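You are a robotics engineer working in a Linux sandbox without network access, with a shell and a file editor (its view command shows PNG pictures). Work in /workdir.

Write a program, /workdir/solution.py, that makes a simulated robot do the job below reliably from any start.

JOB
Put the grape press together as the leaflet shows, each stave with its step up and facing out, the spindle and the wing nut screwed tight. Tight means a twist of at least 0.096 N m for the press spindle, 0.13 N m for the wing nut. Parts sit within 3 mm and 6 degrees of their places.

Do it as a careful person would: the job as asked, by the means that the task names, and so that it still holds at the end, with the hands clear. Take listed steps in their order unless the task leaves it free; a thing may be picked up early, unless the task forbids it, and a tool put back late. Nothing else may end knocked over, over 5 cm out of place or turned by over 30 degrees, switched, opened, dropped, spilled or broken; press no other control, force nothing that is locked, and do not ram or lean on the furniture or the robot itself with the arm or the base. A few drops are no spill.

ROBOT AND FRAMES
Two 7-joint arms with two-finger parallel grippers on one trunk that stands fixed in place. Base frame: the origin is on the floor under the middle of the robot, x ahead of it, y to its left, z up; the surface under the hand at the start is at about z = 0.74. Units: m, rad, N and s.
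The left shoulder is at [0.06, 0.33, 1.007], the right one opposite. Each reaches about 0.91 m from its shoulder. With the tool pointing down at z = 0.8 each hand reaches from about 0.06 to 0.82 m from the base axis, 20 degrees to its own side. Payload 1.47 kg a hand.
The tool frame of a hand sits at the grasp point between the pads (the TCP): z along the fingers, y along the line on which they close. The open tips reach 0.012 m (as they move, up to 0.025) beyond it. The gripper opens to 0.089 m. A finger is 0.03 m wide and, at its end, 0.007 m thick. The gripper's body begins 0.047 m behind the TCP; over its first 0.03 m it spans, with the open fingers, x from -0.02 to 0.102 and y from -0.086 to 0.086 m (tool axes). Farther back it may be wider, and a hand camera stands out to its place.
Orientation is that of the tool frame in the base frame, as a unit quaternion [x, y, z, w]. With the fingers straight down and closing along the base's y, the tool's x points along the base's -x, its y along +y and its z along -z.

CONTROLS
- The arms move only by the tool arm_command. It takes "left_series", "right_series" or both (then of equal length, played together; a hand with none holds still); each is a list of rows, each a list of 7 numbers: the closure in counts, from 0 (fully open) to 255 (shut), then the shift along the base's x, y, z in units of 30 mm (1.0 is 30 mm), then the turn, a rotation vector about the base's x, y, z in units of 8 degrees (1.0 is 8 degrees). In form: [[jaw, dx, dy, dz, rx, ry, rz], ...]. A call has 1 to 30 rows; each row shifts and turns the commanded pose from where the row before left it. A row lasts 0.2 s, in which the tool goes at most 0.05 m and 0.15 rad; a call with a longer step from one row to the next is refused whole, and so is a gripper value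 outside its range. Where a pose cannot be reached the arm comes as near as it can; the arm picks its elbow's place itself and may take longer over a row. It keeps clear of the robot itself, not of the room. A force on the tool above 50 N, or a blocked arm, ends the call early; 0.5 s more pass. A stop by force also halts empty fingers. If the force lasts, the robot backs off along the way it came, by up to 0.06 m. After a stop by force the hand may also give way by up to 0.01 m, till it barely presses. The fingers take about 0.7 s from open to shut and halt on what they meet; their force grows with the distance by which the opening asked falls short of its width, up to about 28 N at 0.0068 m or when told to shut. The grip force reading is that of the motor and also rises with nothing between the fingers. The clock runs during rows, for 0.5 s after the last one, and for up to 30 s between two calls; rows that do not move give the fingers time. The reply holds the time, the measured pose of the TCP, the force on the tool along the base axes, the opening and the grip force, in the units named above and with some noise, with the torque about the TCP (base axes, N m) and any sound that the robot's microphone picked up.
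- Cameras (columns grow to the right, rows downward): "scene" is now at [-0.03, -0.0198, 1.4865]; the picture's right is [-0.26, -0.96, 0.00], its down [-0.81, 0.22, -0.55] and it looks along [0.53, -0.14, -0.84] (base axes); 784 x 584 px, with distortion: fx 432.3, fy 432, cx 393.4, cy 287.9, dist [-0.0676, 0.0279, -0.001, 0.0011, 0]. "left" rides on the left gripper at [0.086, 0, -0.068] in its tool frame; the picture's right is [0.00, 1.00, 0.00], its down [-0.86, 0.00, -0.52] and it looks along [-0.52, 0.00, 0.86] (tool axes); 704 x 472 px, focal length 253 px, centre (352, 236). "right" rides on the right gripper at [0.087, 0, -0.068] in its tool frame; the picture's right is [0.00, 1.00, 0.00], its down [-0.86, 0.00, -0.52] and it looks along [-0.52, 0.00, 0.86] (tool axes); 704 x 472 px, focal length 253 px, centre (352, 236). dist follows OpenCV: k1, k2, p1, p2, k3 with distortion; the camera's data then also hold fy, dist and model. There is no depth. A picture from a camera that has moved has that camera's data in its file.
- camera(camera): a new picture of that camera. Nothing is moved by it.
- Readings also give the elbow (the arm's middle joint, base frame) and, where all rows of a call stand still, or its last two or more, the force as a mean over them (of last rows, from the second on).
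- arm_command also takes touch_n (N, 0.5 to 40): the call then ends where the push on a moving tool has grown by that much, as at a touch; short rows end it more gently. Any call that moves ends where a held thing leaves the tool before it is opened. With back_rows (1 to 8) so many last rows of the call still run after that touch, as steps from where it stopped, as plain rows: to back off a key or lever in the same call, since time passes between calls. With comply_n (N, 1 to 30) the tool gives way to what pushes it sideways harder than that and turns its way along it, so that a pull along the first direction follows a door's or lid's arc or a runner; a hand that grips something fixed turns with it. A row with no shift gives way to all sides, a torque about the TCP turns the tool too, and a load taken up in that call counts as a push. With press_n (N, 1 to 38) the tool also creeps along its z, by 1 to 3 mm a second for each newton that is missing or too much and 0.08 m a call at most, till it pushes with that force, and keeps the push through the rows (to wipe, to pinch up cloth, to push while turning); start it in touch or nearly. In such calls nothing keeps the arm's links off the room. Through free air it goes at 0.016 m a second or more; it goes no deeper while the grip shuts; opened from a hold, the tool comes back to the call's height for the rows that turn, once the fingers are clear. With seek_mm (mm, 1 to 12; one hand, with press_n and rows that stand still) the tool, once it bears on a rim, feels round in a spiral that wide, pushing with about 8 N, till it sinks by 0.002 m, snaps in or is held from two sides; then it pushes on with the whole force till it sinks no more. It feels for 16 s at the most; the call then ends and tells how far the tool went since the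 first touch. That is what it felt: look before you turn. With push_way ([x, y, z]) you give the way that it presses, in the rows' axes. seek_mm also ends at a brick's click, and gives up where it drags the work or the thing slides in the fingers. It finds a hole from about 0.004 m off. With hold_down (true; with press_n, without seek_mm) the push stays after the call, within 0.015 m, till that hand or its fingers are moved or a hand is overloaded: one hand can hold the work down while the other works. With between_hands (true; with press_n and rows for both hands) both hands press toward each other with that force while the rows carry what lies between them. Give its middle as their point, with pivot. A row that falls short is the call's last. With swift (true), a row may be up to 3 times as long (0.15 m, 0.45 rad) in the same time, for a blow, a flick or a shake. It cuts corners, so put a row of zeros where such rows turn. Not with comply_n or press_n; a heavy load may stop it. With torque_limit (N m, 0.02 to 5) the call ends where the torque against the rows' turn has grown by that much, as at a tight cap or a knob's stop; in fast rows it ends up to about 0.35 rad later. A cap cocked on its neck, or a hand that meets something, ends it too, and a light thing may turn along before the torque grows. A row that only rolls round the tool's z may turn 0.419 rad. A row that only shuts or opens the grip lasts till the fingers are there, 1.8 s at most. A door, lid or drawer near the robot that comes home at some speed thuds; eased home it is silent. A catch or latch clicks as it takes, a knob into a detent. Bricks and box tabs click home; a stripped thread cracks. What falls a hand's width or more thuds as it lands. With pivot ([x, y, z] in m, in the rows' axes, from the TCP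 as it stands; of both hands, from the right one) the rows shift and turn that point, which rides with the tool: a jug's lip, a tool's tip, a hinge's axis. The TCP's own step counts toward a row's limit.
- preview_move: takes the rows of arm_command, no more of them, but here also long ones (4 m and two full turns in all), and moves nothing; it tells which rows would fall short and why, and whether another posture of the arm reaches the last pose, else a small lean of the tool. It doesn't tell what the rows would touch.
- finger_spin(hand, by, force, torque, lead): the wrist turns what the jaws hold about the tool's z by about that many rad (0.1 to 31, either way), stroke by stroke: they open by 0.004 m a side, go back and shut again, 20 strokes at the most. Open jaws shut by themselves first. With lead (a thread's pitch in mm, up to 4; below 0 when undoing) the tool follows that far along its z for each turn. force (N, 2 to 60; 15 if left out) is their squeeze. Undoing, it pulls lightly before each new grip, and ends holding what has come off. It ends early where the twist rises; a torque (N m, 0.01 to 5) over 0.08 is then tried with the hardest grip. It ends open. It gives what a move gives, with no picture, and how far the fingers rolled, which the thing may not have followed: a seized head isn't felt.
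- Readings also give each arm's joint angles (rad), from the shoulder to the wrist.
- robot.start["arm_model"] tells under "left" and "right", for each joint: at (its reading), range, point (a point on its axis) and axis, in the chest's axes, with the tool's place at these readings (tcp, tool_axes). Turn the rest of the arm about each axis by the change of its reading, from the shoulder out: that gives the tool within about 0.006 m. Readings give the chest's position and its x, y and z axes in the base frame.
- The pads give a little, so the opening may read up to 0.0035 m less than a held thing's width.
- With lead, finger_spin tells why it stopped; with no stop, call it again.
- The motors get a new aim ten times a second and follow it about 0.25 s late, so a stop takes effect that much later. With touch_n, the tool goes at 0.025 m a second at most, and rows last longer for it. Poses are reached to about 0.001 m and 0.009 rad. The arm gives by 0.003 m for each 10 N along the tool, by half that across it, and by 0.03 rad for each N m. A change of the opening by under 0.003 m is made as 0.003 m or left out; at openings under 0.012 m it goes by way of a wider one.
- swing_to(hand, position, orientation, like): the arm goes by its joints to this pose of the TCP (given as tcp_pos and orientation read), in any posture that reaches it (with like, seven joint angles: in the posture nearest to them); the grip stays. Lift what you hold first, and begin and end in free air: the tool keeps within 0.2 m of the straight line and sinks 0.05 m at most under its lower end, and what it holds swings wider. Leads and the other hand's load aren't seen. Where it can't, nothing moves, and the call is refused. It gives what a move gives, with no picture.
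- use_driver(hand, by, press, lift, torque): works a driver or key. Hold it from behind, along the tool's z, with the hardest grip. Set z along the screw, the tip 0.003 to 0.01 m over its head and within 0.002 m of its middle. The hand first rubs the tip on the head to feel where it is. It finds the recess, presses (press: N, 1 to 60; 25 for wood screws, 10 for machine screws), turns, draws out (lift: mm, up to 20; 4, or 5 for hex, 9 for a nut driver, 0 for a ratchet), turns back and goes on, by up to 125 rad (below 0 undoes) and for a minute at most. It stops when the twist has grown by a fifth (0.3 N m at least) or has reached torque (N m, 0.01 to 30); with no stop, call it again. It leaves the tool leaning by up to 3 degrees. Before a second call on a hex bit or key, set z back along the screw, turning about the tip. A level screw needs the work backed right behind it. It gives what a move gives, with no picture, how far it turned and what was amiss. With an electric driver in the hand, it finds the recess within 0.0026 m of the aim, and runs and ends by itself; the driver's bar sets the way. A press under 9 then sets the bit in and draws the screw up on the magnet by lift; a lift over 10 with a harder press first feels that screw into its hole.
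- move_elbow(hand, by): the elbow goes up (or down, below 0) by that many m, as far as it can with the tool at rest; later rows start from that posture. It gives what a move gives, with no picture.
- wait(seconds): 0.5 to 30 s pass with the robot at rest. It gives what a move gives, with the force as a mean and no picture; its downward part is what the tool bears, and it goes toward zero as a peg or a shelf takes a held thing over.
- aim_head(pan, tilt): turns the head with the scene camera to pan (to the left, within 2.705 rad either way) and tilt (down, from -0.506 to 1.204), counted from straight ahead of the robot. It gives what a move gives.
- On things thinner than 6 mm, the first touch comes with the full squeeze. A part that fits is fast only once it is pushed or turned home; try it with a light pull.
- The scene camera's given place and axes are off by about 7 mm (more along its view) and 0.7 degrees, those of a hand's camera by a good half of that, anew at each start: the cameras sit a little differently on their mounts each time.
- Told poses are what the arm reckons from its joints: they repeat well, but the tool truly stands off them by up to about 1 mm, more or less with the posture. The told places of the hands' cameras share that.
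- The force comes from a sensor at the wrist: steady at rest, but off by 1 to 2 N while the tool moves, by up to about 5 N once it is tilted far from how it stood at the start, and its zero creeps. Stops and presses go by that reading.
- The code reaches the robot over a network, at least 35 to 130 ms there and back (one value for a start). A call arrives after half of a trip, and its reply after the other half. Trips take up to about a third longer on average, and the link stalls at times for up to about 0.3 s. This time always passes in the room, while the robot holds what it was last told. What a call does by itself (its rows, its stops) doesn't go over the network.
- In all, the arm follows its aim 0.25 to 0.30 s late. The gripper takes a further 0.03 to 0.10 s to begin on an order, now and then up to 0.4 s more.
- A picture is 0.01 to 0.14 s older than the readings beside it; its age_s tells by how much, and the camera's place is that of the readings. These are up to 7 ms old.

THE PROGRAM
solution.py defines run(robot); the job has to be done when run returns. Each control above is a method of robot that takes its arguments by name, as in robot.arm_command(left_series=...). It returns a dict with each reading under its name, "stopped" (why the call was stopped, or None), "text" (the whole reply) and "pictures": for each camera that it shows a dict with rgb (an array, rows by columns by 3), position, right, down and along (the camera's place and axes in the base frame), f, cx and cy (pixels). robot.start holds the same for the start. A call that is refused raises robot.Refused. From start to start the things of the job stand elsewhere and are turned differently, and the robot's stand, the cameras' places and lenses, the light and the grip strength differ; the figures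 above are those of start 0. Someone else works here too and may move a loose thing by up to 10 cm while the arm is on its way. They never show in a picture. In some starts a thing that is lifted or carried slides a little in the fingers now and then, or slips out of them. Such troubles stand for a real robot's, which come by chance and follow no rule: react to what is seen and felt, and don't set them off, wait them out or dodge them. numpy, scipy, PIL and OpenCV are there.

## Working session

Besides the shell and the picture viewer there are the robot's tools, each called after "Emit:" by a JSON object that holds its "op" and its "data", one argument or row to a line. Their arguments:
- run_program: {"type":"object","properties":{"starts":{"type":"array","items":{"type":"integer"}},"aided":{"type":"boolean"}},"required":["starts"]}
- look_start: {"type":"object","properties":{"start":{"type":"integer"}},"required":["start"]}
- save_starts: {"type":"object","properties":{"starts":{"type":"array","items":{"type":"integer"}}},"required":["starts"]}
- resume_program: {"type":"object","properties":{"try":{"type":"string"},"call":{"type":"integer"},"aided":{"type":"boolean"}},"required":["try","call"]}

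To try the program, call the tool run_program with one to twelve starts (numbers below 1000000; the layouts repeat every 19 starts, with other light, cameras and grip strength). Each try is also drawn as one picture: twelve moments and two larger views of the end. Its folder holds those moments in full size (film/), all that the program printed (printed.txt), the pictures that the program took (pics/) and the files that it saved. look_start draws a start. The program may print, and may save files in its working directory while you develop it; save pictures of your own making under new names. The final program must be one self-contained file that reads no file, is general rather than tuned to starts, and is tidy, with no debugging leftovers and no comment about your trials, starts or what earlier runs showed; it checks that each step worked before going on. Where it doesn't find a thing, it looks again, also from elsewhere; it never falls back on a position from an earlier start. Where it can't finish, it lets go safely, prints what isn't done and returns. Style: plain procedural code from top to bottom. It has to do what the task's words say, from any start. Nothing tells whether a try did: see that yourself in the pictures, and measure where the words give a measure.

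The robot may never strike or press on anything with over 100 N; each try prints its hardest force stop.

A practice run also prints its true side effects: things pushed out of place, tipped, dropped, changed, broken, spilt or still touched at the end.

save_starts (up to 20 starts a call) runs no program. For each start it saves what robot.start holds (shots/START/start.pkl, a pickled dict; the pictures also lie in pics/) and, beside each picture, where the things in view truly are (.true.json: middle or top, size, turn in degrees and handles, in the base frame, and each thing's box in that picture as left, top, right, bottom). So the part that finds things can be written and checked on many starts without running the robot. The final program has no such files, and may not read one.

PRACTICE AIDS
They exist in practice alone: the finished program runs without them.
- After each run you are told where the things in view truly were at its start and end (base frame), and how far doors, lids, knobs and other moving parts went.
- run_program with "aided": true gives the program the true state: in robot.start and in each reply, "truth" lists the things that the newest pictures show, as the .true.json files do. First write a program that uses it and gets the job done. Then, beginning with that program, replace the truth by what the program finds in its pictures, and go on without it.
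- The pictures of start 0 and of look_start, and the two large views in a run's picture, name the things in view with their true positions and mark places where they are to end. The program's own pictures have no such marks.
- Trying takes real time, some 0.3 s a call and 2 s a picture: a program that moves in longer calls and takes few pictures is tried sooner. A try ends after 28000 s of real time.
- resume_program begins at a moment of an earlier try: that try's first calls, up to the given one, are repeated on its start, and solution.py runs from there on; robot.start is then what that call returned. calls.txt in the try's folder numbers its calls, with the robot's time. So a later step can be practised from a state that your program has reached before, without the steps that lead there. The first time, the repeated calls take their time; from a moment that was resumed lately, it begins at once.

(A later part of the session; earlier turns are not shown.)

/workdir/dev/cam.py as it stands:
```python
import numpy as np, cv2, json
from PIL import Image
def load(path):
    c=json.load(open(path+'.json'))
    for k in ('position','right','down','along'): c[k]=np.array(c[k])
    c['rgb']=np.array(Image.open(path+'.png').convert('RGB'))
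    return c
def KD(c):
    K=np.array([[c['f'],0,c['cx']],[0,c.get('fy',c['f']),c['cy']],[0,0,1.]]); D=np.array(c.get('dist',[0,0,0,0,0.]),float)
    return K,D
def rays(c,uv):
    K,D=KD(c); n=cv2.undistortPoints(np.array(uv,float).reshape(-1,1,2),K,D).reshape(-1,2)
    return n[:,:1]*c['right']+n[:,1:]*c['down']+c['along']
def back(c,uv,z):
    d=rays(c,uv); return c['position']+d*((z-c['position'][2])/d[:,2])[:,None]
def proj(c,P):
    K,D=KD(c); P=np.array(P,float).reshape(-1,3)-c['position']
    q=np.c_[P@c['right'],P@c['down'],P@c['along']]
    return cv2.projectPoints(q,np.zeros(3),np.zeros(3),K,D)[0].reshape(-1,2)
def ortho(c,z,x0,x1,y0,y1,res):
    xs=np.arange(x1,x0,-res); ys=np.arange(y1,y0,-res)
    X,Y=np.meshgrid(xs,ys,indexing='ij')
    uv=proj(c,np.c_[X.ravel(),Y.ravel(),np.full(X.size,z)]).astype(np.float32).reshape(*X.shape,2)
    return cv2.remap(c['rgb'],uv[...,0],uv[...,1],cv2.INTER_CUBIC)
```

View /workdir/pics/orth.png

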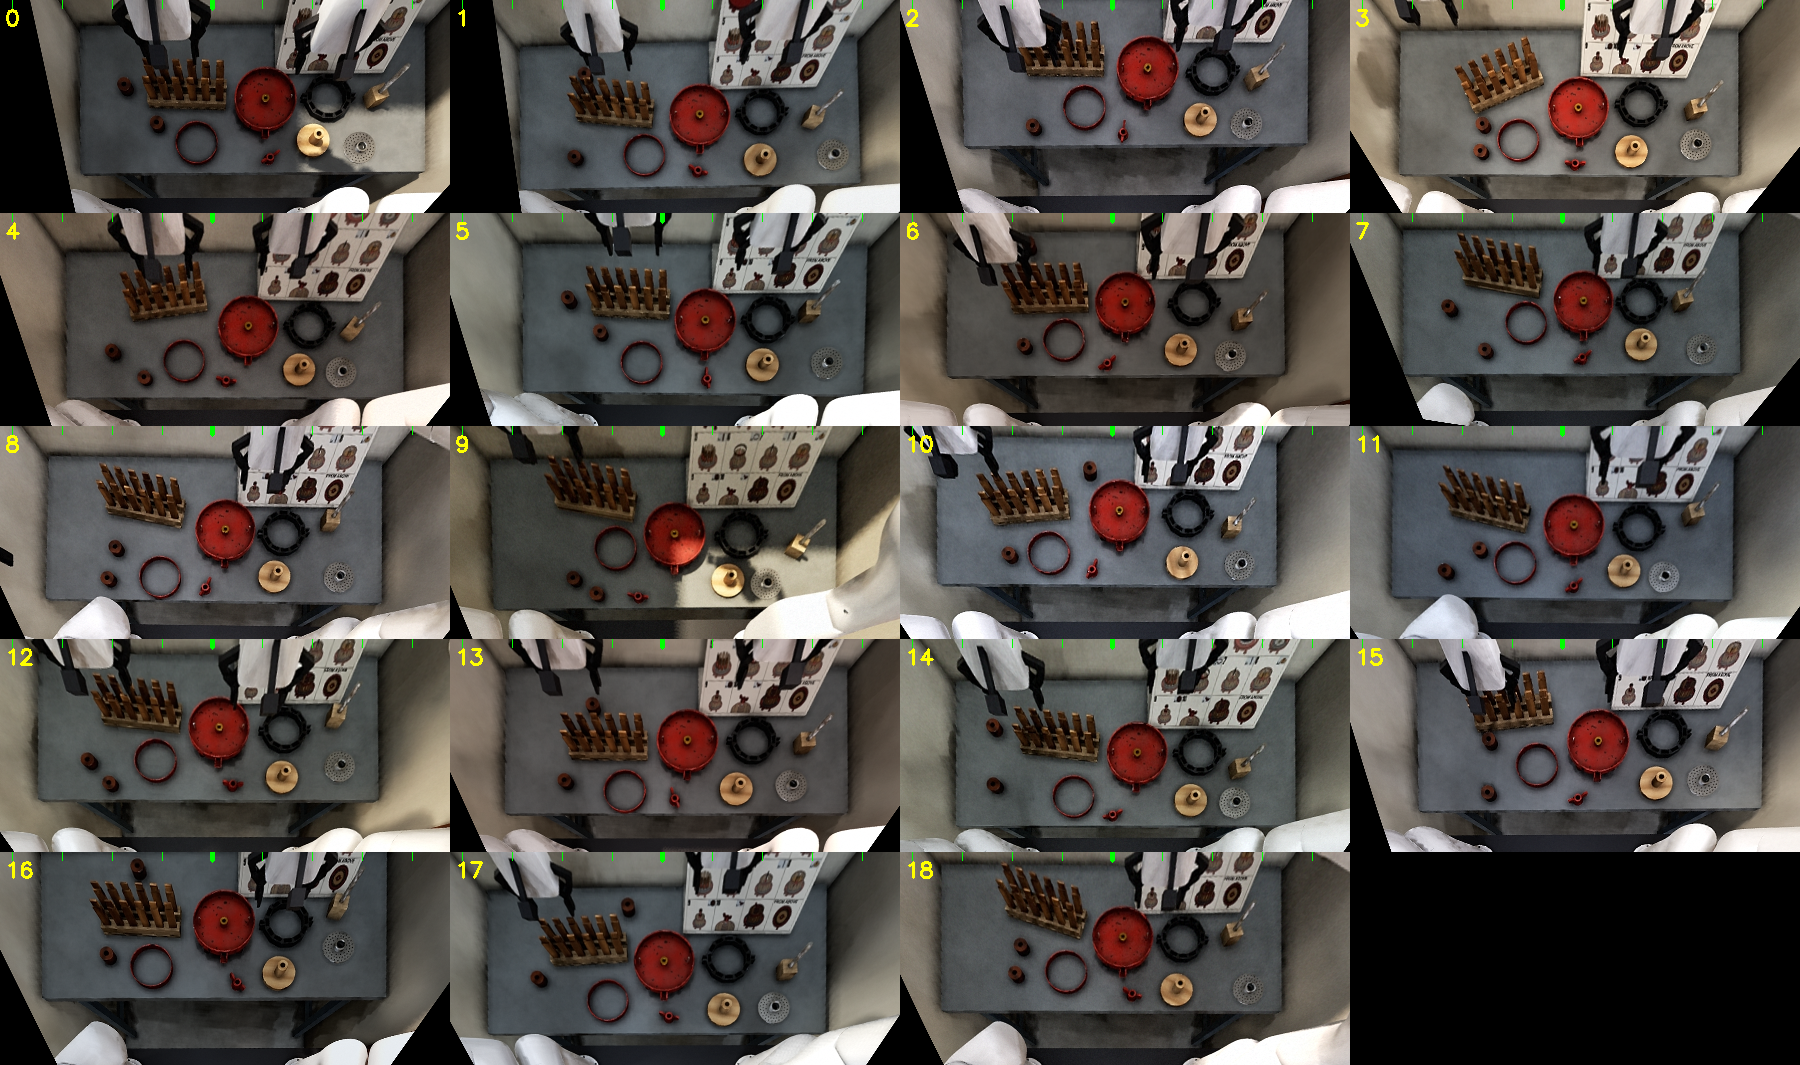

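```bash
cd /workdir; cat > dev/lib0.py <<'E'
import numpy as np, time, pickle
from scipy.spatial.transform import Rotation as Rot
S={}
def down(yaw=0,pitch=0,roll=0):
    return Rot.from_euler('z',yaw,degrees=True)*Rot.from_euler('yx',[-pitch,roll],degrees=True)*Rot.from_quat([0,1,0,0])
def init(robot):
    S['robot']=robot; S['r']=robot.start; S['jaw']={'left':0,'right':0}; S['shots']=[]
    S['model']=robot.start.get('arm_model')
def pose(h):
    r=S['r']; return np.array(r[h+'_tcp_pos']),Rot.from_quat(r[h+'_orientation'])
def fk(h,q):
    m=S['model'][h]; R=np.eye(3); t=np.zeros(3); pts=[]; axs=[]
    for i in range(7):
        a=np.array(m['axis'][i]); p=np.array(m['point'][i])+[0,0,1.007]
        pts.append(R@p+t); axs.append(R@a)
        Ri=Rot.from_rotvec(a/np.linalg.norm(a)*(q[i]-m['at'][i])).as_matrix()
        t=t+R@(p-Ri@p); R=R@Ri
    return R@(np.array(m['tcp'])+[0,0,1.007])+t,R@np.array(m['tool_axes']).T,np.array(pts),np.array(axs)
def ik(h,p,R):
    sg=-1 if h=='left' else 1
    sh=np.array([0.06,0.33 if h=='left' else -0.33])
    az=np.arctan2(p[1]-sh[1],p[0]-sh[0]); x=R.apply([1,0,0])
    yaw=np.arctan2(x[1],x[0])
    best=None
    q7=(az-yaw+np.pi)%(2*np.pi)-np.pi
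    for q7 in (q7,-q7):
      q=np.array([sg*az,0,0,1.9,0,1.3,q7])
      for it in range(40):
        t,M,pts,axs=fk(h,q)
        e=np.r_[p-t,(R*Rot.from_matrix(M).inv()).as_rotvec()]
        J=np.vstack([np.cross(axs,t-pts).T,axs.T]); J[:,2]=0
        dq=J.T@np.linalg.solve(J@J.T+1e-4*np.eye(6),e); q+=dq*min(1,0.4/(abs(dq).max()+1e-9))
      if best is None or np.linalg.norm(e)<best[0]-1e-4: best=(np.linalg.norm(e),q)
    q=best[1]; q[6]=(q[6]+np.pi)%(2*np.pi)-np.pi
    return q,best[0]
def note(h,tag,r):
    S['r']=r
    extra=[l for l in r['text'].split('\n') if not l.startswith(('left_','right_','chest','head','time','stops so','left joints','right joints'))]
    print(tag,h,'t',r['time'],r[h+'_tcp_pos'],'q',r[h+'_joint angles'],'F',r[h+'_wrist_force'],'T',r[h+'_ft_torque'],'w',r[h+'_grip_width'],r[h+'_grasp_force'],'el',r[h+'_elbow'],extra)
    return r
def swing(h,p,R):
    q,e=ik(h,np.array(p),R)
    try:
        r=S['robot'].swing_to(hand=h,position=list(map(float,p)),orientation=list(map(float,R.as_quat())),like=list(map(float,np.clip(q,-3.05,3.05))))
    except S['robot'].Refused as ex:
        print('REFUSED',p,q.round(2),e,ex); return None
    return note(h,f'swing {np.round(q,2)}',r)
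def move(h,p,R=None,jaw=None,step=0.04,**kw):
    p0,R0=pose(h)
    if R is None: R=R0
    if jaw is not None: S['jaw'][h]=jaw
    d=np.array(p)-p0; w=(R*R0.inv()).as_rotvec()
    n=min(30,int(max(np.linalg.norm(d)/step,np.linalg.norm(w)/0.13))+1)
    row=[S['jaw'][h]]+list(map(float,d/n/0.03))+list(map(float,np.degrees(w)/n/8))
    return note(h,'move',S['robot'].arm_command(**{h+'_series':[row]*n},**kw))
def jaw(h,j):
    S['jaw'][h]=j
    return note(h,f'jaw {j}',S['robot'].arm_command(**{h+'_series':[[j,0,0,0,0,0,0]]}))
def cam(h,name):
    r=S['robot'].camera(camera=h); c=dict(r['pictures'][h]); c['name']=name; c['hand']=h
    if h!='scene':
        c['tcp']=S['r'][h+'_tcp_pos']; c['quat']=S['r'][h+'_orientation']; c['q']=S['r'][h+'_joint angles']; c['w']=S['r'][h+'_grip_width']
    c['truth']=r.get('truth')
    S['shots'].append(c); return c
def view(h,target,dist,yaw,pitch,name,row=150):
    R=down(yaw,pitch)
    d=np.array([-0.52,0,0.854])+np.array([-0.854,0,-0.52])*(row-236)/253; d/=np.linalg.norm(d)
    p=np.array(target)-R.apply(d)*dist-R.apply([0.086,0,-0.068])
    if swing(h,p,R) is not None:
        S['robot'].wait(seconds=0.5); cam(h,name)
def save():
    pickle.dump(S['shots'],open('shots.pkl','wb'))
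E
cat > dev/e1.py <<'E'
def run(robot):
    init(robot)
    print(robot.start['truth'] if 'truth' in robot.start else None)
    swing('left',[0.35,0.2,1.08],down(-80))
    B=[0.499,-0.19,0.79]
    for yaw in (60,120,180,-120,-50):
        view('right',B,0.2,yaw,0,'base')
    view('right',B,0.16,90,-15,'base')
    view('right',B,0.16,-90,-15,'base')
    move('right',pose('right')[0]+[0,0,0.1])
    for yaw in (60,180,-90):
        view('right',[0.545,-0.44,0.76],0.2,yaw,0,'hoop')
    move('right',pose('right')[0]+[0,0,0.1])
    for yaw in (30,120,180,-90):
        view('right',[0.357,-0.57,0.75],0.2,yaw,0,'disc')
    for yaw in (60,180,-90):
        view('right',[0.38,-0.385,0.76],0.2,yaw,0,'plate')
    move('right',pose('right')[0]+[0,0,0.1])
    for yaw in (-60,-120,60):
        view('right',[0.55,-0.64,0.85],0.2,yaw,0,'spindle',row=200)
    for yaw in (90,180,-90):
        view('right',[0.32,-0.22,0.76],0.16,yaw,0,'nut')
    swing('right',[0.35,-0.5,1.1],down(90))
    for yaw in (-90,180,90):
        view('left',[0.565,0.1,0.85],0.16,yaw,0,'rack')
    for yaw in (-90,180,90):
        view('left',[0.373,0.066,0.76],0.24,yaw,0,'top')
    for yaw in (-90,180,90):
        view('left',[0.44,0.22,0.76],0.22,yaw,0,'block')
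    cam('scene','s')
    save()
E
cat dev/lib0.py dev/e1.py > solution.py
python3 - <<'E'
import sys; sys.path.insert(0,'dev')
from cam import *
c=load('shots/0/pics/000_scene')
print(back(c,[(519,270),(450,327),(210,317),(148,272)],0.77), back(c,[(582,192)],0.785))
import pickle, lib0
d=pickle.load(open('shots/0/start.pkl','rb')); lib0.S['model']=d['arm_model']
for h in ('left','right'):
  for yaw in (60,120,180,-120,-50,0):
    print(h,yaw,lib0.ik(h,np.array([0.499,-0.19,0.9]),lib0.down(yaw)))
E
```

```text
[[ 0.39676663 -0.4029242   0.77      ]
 [ 0.30993259 -0.22265357  0.77      ]
 [ 0.45075103  0.21410791  0.77      ]
 [ 0.59447145  0.33733001  0.77      ]] [[ 0.55301726 -0.62974932  0.785     ]]
left 60 (array([ 8.69660623e-01,  8.42873140e-01,  0.00000000e+00,  9.96039124e-01,
        3.61667915e-05,  1.30265485e+00, -1.22467967e+00]), np.float64(8.336964503179543e-16))
left 120 (array([ 8.69754462e-01,  8.42864184e-01,  0.00000000e+00,  9.96054583e-01,
        3.64133920e-05,  1.30264822e+00, -1.77388341e-01]), np.float64(5.788431783786524e-16))
left 180 (array([8.69803270e-01, 8.43190322e-01, 0.00000000e+00, 9.95492722e-01,
       3.64192124e-05, 1.30288368e+00, 8.69858027e-01]), np.float64(4.2036209944520444e-16))
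left -120 (array([8.69758246e-01, 8.43525679e-01, 0.00000000e+00, 9.94914905e-01,
       3.61784997e-05, 1.30312599e+00, 1.91701063e+00]), np.float64(4.088480667138359e-16))
left -50 (array([8.69650807e-01, 8.43497717e-01, 0.00000000e+00, 9.94963050e-01,
       3.59103221e-05, 1.30310598e+00, 3.13863374e+00]), np.float64(6.666358700642912e-16))
left 0 (array([ 8.69615608e-01,  8.43208249e-01,  0.00000000e+00,  9.95461779e-01,
        3.59260846e-05,  1.30289694e+00, -2.27192216e+00]), np.float64(5.786248063093693e-16))
right 60 (array([3.08875555e-01, 5.11043644e-02, 0.00000000e+00, 2.18398845e+00,
       8.25648046e-07, 9.06352298e-01, 2.40322419e+00]), np.float64(7.144212171903001e-16))
right 120 (array([3.08939733e-01, 5.10692734e-02, 0.00000000e+00, 2.18403085e+00,
       6.86591255e-07, 9.06345572e-01, 1.35609090e+00]), np.float64(5.607504452222868e-16))
right 180 (array([ 3.08950581e-01,  5.09721480e-02,  0.00000000e+00,  2.18414855e+00,
       -3.35144435e-08,  9.06325200e-01,  3.08904642e-01]), np.float64(5.352014145593926e-16))
right -120 (array([ 3.08897242e-01,  5.09101114e-02,  0.00000000e+00,  2.18422385e+00,
       -6.14617521e-07,  9.06311556e-01, -7.38345889e-01]), np.float64(4.1094422620813353e-16))
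right -50 (array([ 3.08826346e-01,  5.09594062e-02,  0.00000000e+00,  2.18416425e+00,
       -3.80523418e-07,  9.06321202e-01, -1.96014741e+00]), np.float64(7.381538525101669e-16))
right 0 (array([ 3.08822218e-01,  5.10423349e-02,  0.00000000e+00,  2.18406374e+00,
        2.44656427e-07,  9.06338649e-01, -2.83281655e+00]), np.float64(5.298987497207449e-16))
```

```bash
cd /workdir; sed -i 's/\[0.38,-0.385,0.76\]/[0.395,-0.40,0.76]/; s/\[0.32,-0.22,0.76\]/[0.31,-0.222,0.76]/; s/\[0.55,-0.64,0.85\]/[0.553,-0.63,0.85]/;s/\[0.44,0.22,0.76\]/[0.45,0.214,0.76]/' dev/e1.py; cat dev/lib0.py dev/e1.py > solution.py
```

```text
(no output)
```

Emit:
{"op": "run_program", "data": {
  "starts": [0],
  "aided": true
}}

```text
start 0: the program ran to its end; ended at 154 s after 102 calls; force stops 0; side effects: none; picture: runs/003_start0/film.png
truly, at the start (base frame, m): press base middle [0.499, -0.19, 0.774], turned -90.0 degrees; drain disc middle [0.357, -0.57, 0.748], turned 14.0 degrees; pocket hoop middle [0.545, -0.44, 0.751], turned -90.0 degrees; oak stave middle [0.539, 0.227, 0.798], turned -92.0 degrees; oak stave middle [0.538, 0.177, 0.798], turned -92.0 degrees; oak stave middle [0.536, 0.127, 0.798], turned -92.0 degrees; oak stave middle [0.534, 0.077, 0.798], turned -92.0 degrees; oak stave middle [0.532, 0.027, 0.798], turned -92.0 degrees; oak stave middle [0.53, -0.023, 0.798], turned -92.0 degrees; oak stave middle [0.599, 0.225, 0.798], turned -92.0 degrees; oak stave middle [0.598, 0.175, 0.798], turned -92.0 degrees; oak stave middle [0.596, 0.125, 0.798], turned -92.0 degrees; oak stave middle [0.594, 0.075, 0.798], turned -92.0 degrees; oak stave middle [0.592, 0.025, 0.798], turned -92.0 degrees; oak stave middle [0.59, -0.025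, 0.798], turned -92.0 degrees; top hoop middle [0.373, 0.066, 0.75], turned -82.0 degrees
truly, at the end (base frame, m): press base middle [0.499, -0.19, 0.774], turned -90.0 degrees; drain disc middle [0.357, -0.57, 0.748], turned 14.0 degrees; pocket hoop middle [0.545, -0.44, 0.751], turned -90.0 degrees; oak stave middle [0.539, 0.227, 0.798], turned -92.0 degrees; oak stave middle [0.538, 0.177, 0.798], turned -92.0 degrees; oak stave middle [0.536, 0.127, 0.798], turned -92.0 degrees; oak stave middle [0.534, 0.077, 0.798], turned -92.0 degrees; oak stave middle [0.532, 0.027, 0.798], turned -92.0 degrees; oak stave middle [0.53, -0.023, 0.798], turned -92.0 degrees; oak stave middle [0.599, 0.225, 0.798], turned -92.0 degrees; oak stave middle [0.598, 0.175, 0.798], turned -92.0 degrees; oak stave middle [0.596, 0.125, 0.798], turned -92.0 degrees; oak stave middle [0.594, 0.075, 0.798], turned -92.0 degrees; oak stave middle [0.592, 0.025, 0.798], turned -92.0 degrees; oak stave middle [0.59, -0.025, 0.798], turned -92.0 degrees; top hoop middle [0.373, 0.066, 0.75], turned -82.0 degrees
799, -0.409, 1.2581] []
swing [ 0.22 -0.58  0.    2.93 -0.    0.79 -1.35] right t 110.7 [0.3099, -0.2732, 0.8487] q [0.239, -0.583, -0.021, 2.93, -0.014, 0.796, -1.342] F [-0.1, 0.0, -0.1] T [-0.01, -0.01, 0.0] w 0.0888 0.0 el [-0.054, -0.3591, 1.2809] []
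swing [-0.53 -0.47  0.    2.11  0.    1.51  1.04] right t 115.3 [0.3501, -0.5005, 1.1004] q [-0.553, -0.473, 0.014, 2.108, 0.01, 1.504, 1.03] F [-0.2, -0.2, -0.2] T [0.03, -0.03, 0.0] w 0.0888 0.1 el [-0.0131, -0.2841, 1.2921] []
swing [0.51 0.39 0.   1.62 0.   1.14 2.08] left t 117.9 [0.5649, 0.0498, 0.9388] q [0.506, 0.382, 0.0, 1.623, 0.0, 1.134, 2.08] F [-0.1, -0.1, -0.5] T [0.01, -0.03, 0.02] w 0.0888 0.0 el [0.198, 0.253, 1.259] []
swing [0.47 0.16 0.   1.94 0.   1.05 0.47] left t 122.4 [0.5135, 0.0999, 0.9388] q [0.387, 0.154, 0.086, 1.939, -0.014, 1.047, 0.482] F [-0.2, -0.1, -0.3] T [0.02, -0.04, 0.02] w 0.0888 0.0 el [0.148, 0.2891, 1.289] []
swing [ 0.34  0.24  0.    1.82  0.    1.08 -1.23] left t 126.2 [0.5653, 0.1509, 0.938] q [0.34, 0.244, -0.002, 1.819, 0.002, 1.08, -1.232] F [-0.1, -0.1, -0.6] T [0.01, -0.03, 0.01] w 0.0888 0.0 el [0.1752, 0.2889, 1.279] []
swing [ 0.76 -0.08  0.    2.25  0.    0.97  2.33] left t 132.1 [0.373, 0.0323, 0.9261] q [0.649, -0.079, 0.11, 2.251, 0.009, 0.965, 2.321] F [0.1, -0.1, -0.6] T [0.02, 0.0, 0.01] w 0.0888 0.0 el [0.08, 0.3078, 1.3029] []
swing [ 0.76 -0.24  0.    2.41  0.    0.97  0.76] left t 135.8 [0.3391, 0.0662, 0.9259] q [0.735, -0.236, 0.023, 2.412, 0.007, 0.967, 0.749] F [0.0, 0.1, -0.3] T [-0.01, 0.0, 0.01] w 0.0888 0.1 el [0.046, 0.3411, 1.3042] []
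swing [ 0.63 -0.22  0.    2.4   0.    0.97 -0.94] left t 139.7 [0.3729, 0.0997, 0.9261] q [0.644, -0.22, -0.009, 2.398, -0.002, 0.965, -0.934] F [-0.1, -0.4, -0.4] T [0.05, -0.03, 0.02] w 0.0888 0.1 el [0.0502, 0.3377, 1.3041] []
swing [ 0.38 -0.09  0.    2.32  0.    0.91  1.95] left t 144.8 [0.4501, 0.1761, 0.9065] q [0.269, -0.091, 0.105, 2.327, 0.014, 0.904, 1.934] F [-0.4, -0.5, -0.8] T [0.08, -0.05, 0.01] w 0.0888 0.0 el [0.083, 0.3182, 1.3041] []
swing [ 0.32 -0.25  0.    2.49  0.    0.91  0.32] left t 148.6 [0.4118, 0.2138, 0.9065] q [0.358, -0.257, -0.04, 2.494, -0.009, 0.902, 0.321] F [0.2, -0.3, -0.6] T [0.05, 0.01, 0.01] w 0.0888 0.0 el [0.039, 0.3397, 1.3041] []
swing [ 0.2  -0.16  0.    2.4   0.    0.9  -1.37] left t 152.4 [0.4501, 0.2519, 0.9064] q [0.234, -0.161, -0.037, 2.398, -0.007, 0.902, -1.368] F [-0.3, -0.5, -0.5] T [0.07, -0.06, 0.0] w 0.0888 0.1 el [0.0652, 0.3309, 1.3049] []
```

```bash
cd /workdir; ls runs/003_start0; grep -c . runs/003_start0/printed.txt; grep -v "\[\]$" runs/003_start0/printed.txt | cut -c1-300 | tail -5; cat > dev/mont.py <<'E'
import sys,pickle,numpy as np,cv2,glob
from PIL import Image
def shots(run):
    f=glob.glob(f'/workdir/runs/{run}*/**/shots.pkl',recursive=True)[0]
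    return pickle.load(open(f,'rb'))
def gam(im,g=0.6): return (255*(im/255.)**g).astype(np.uint8)
def mont(ims,path,cols=3,scale=1):
    h=max(i.shape[0] for i in ims); w=max(i.shape[1] for i in ims)
    W=np.zeros((h*((len(ims)+cols-1)//cols),w*cols,3),np.uint8)
    for k,i in enumerate(ims): W[(k//cols)*h:(k//cols)*h+i.shape[0],(k%cols)*w:(k%cols)*w+i.shape[1]]=i if i.ndim==3 else i[...,None]
    if scale!=1: W=cv2.resize(W,None,fx=scale,fy=scale,interpolation=cv2.INTER_CUBIC if scale>1 else cv2.INTER_AREA)
    Image.fromarray(W).save(path)
E
python3 - <<'E'
import sys; sys.path.insert(0,'dev')
from mont import *
s=shots('003')
print([(i,c['name']) for i,c in enumerate(s)])
mont([gam(s[i]['rgb'],0.7) for i in (0,2,5,6)],'pics/a.png',2,1.4)
names=set()
for c in s:
    for t in c['truth']:
        if t['name'] not in names: print(t); names.add(t['name'])
E
```

```text
calls.txt
film
film.png
pics
printed.txt
shots.pkl
solution.py
38
[{'name': 'press base', 'centre': [0.499, -0.19, 0.774], 'size': [0.225, 0.25, 0.069], 'yaw': -90.0, 'tilt': 0, 'foot_top_z': [0.74, 0.809]}, {'name': 'drain disc', 'centre': [0.357, -0.57, 0.748], 'size': [0.124, 0.124, 0.016], 'yaw': 14.0, 'tilt': 0, 'foot_top_z': [0.74, 0.756]}, {'name': 'pocket 
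[(0, 'base'), (1, 'base'), (2, 'base'), (3, 'base'), (4, 'base'), (5, 'base'), (6, 'base'), (7, 'hoop'), (8, 'hoop'), (9, 'hoop'), (10, 'disc'), (11, 'disc'), (12, 'disc'), (13, 'disc'), (14, 'plate'), (15, 'plate'), (16, 'plate'), (17, 'spindle'), (18, 'spindle'), (19, 'spindle'), (20, 'nut'), (21, 'nut'), (22, 'nut'), (23, 'rack'), (24, 'rack'), (25, 'rack'), (26, 'top'), (27, 'top'), (28, 'top'), (29, 'block'), (30, 'block'), (31, 'block'), (32, 's')]
{'name': 'press base', 'centre': [0.499, -0.19, 0.774], 'size': [0.225, 0.25, 0.069], 'yaw': -90.0, 'tilt': 0, 'foot_top_z': [0.74, 0.809]}
{'name': 'drain disc', 'centre': [0.357, -0.57, 0.748], 'size': [0.124, 0.124, 0.016], 'yaw': 14.0, 'tilt': 0, 'foot_top_z': [0.74, 0.756]}
{'name': 'pocket hoop', 'centre': [0.545, -0.44, 0.751], 'size': [0.202, 0.169, 0.022], 'yaw': -90.0, 'tilt': 0, 'foot_top_z': [0.74, 0.762]}
{'name': 'oak stave', 'centre': [0.539, 0.227, 0.798], 'size': [0.028, 0.012, 0.105], 'yaw': -92.0, 'tilt': 0, 'foot_top_z': [0.746, 0.851]}
{'name': 'top hoop', 'centre': [0.373, 0.066, 0.75], 'size': [0.161, 0.161, 0.02], 'yaw': -82.0, 'tilt': 0, 'foot_top_z': [0.74, 0.76]}
```

View /workdir/pics/a.png

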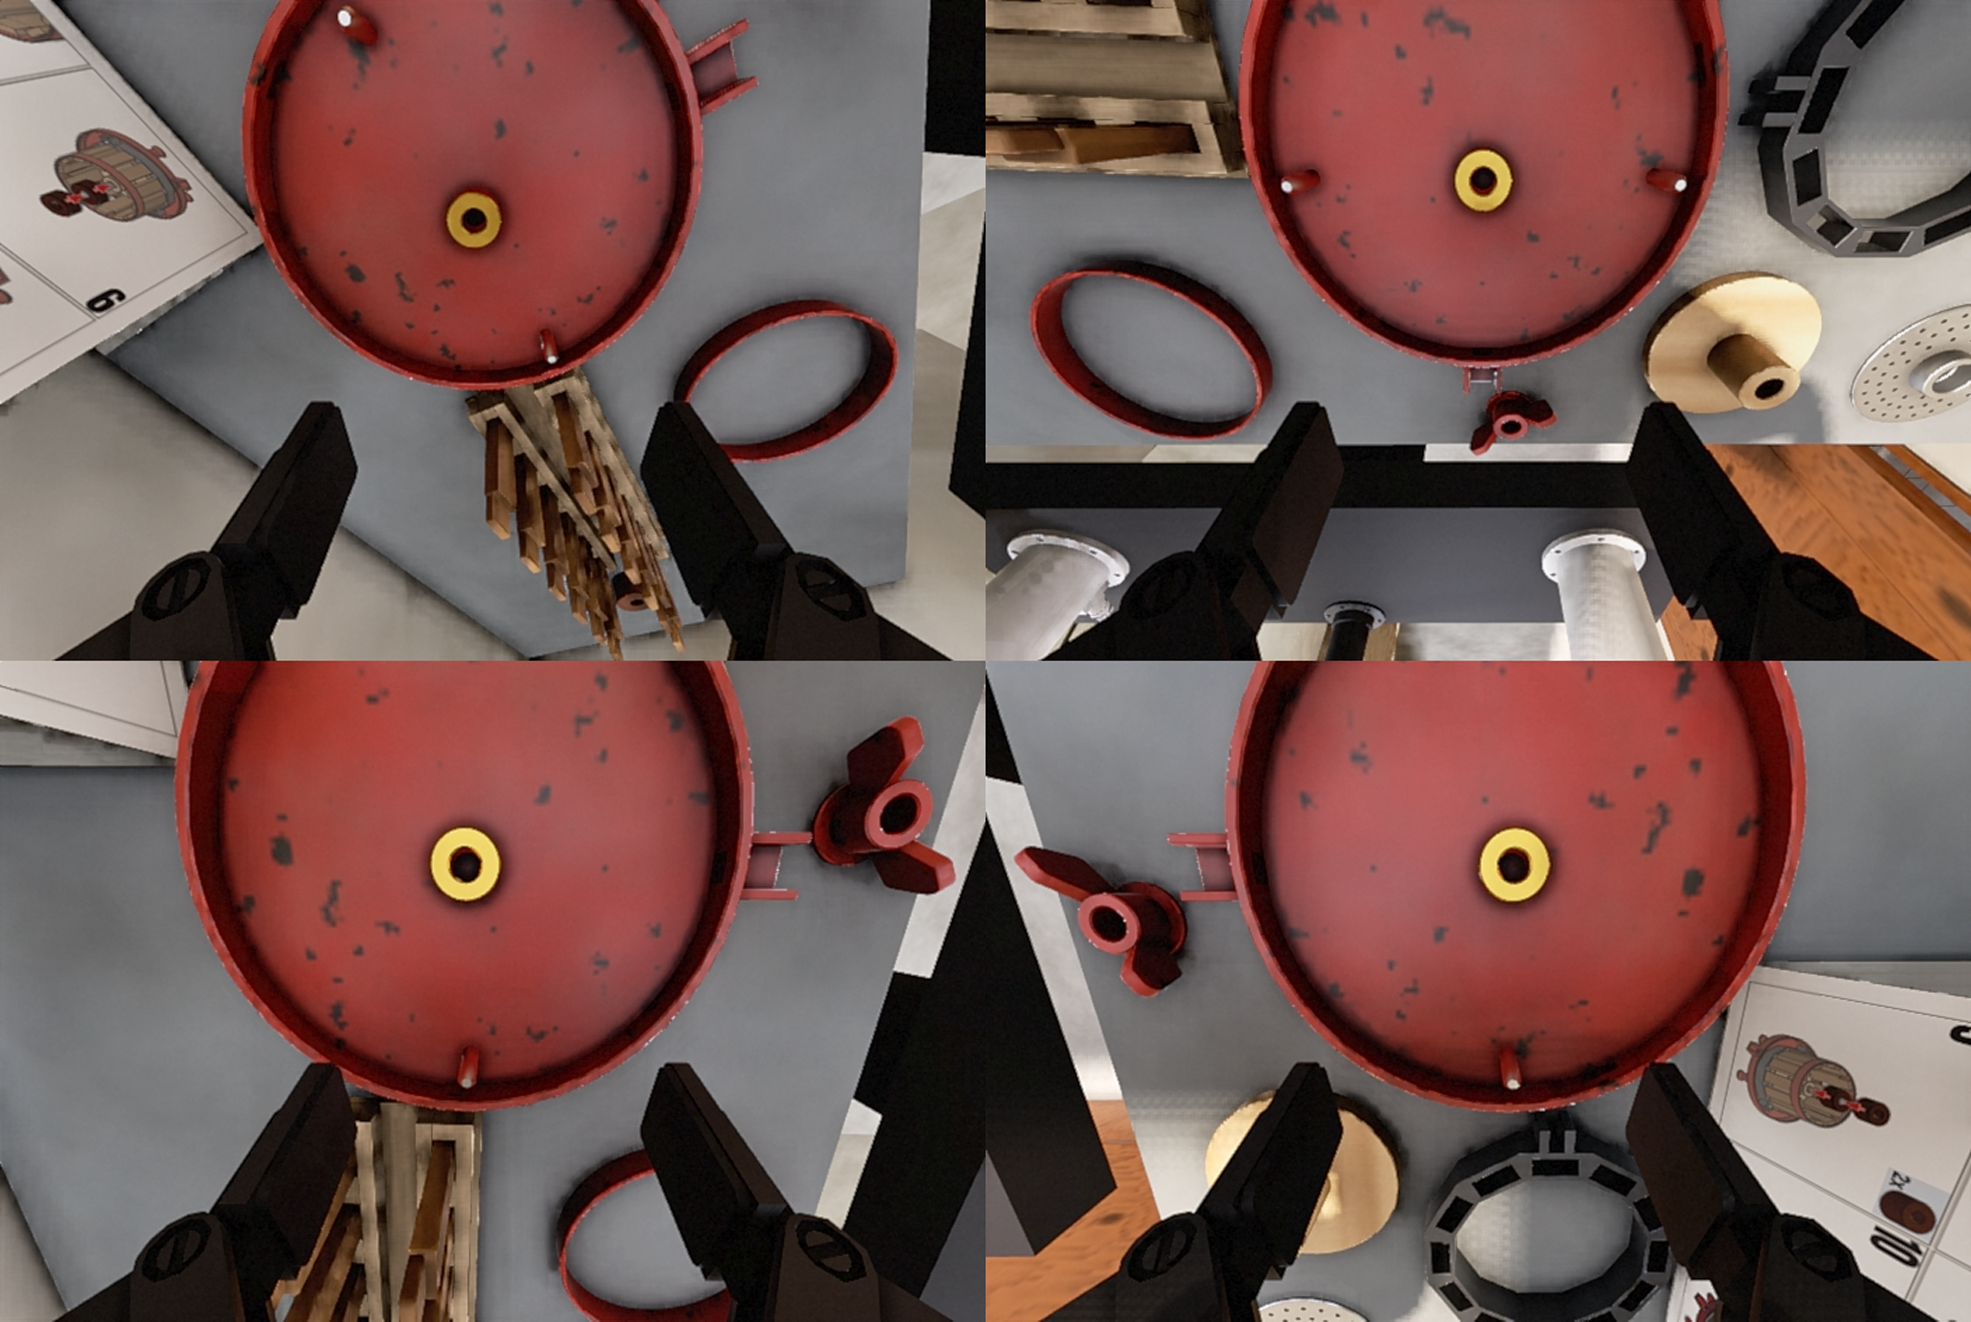

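```bash
cd /workdir; python3 - <<'E'
import sys; sys.path.insert(0,'dev')
from mont import *
s=shots('003')
mont([gam(s[i]['rgb'][:330,100:600],0.6) for i in (7,8,10,12,14,15,17,19,20)],'pics/a.png',3,1.3)
mont([gam(s[i]['rgb'],0.7) for i in (23,24,27,29)],'pics/b.png',2,1.4)
E
```

```text
(no output)
```

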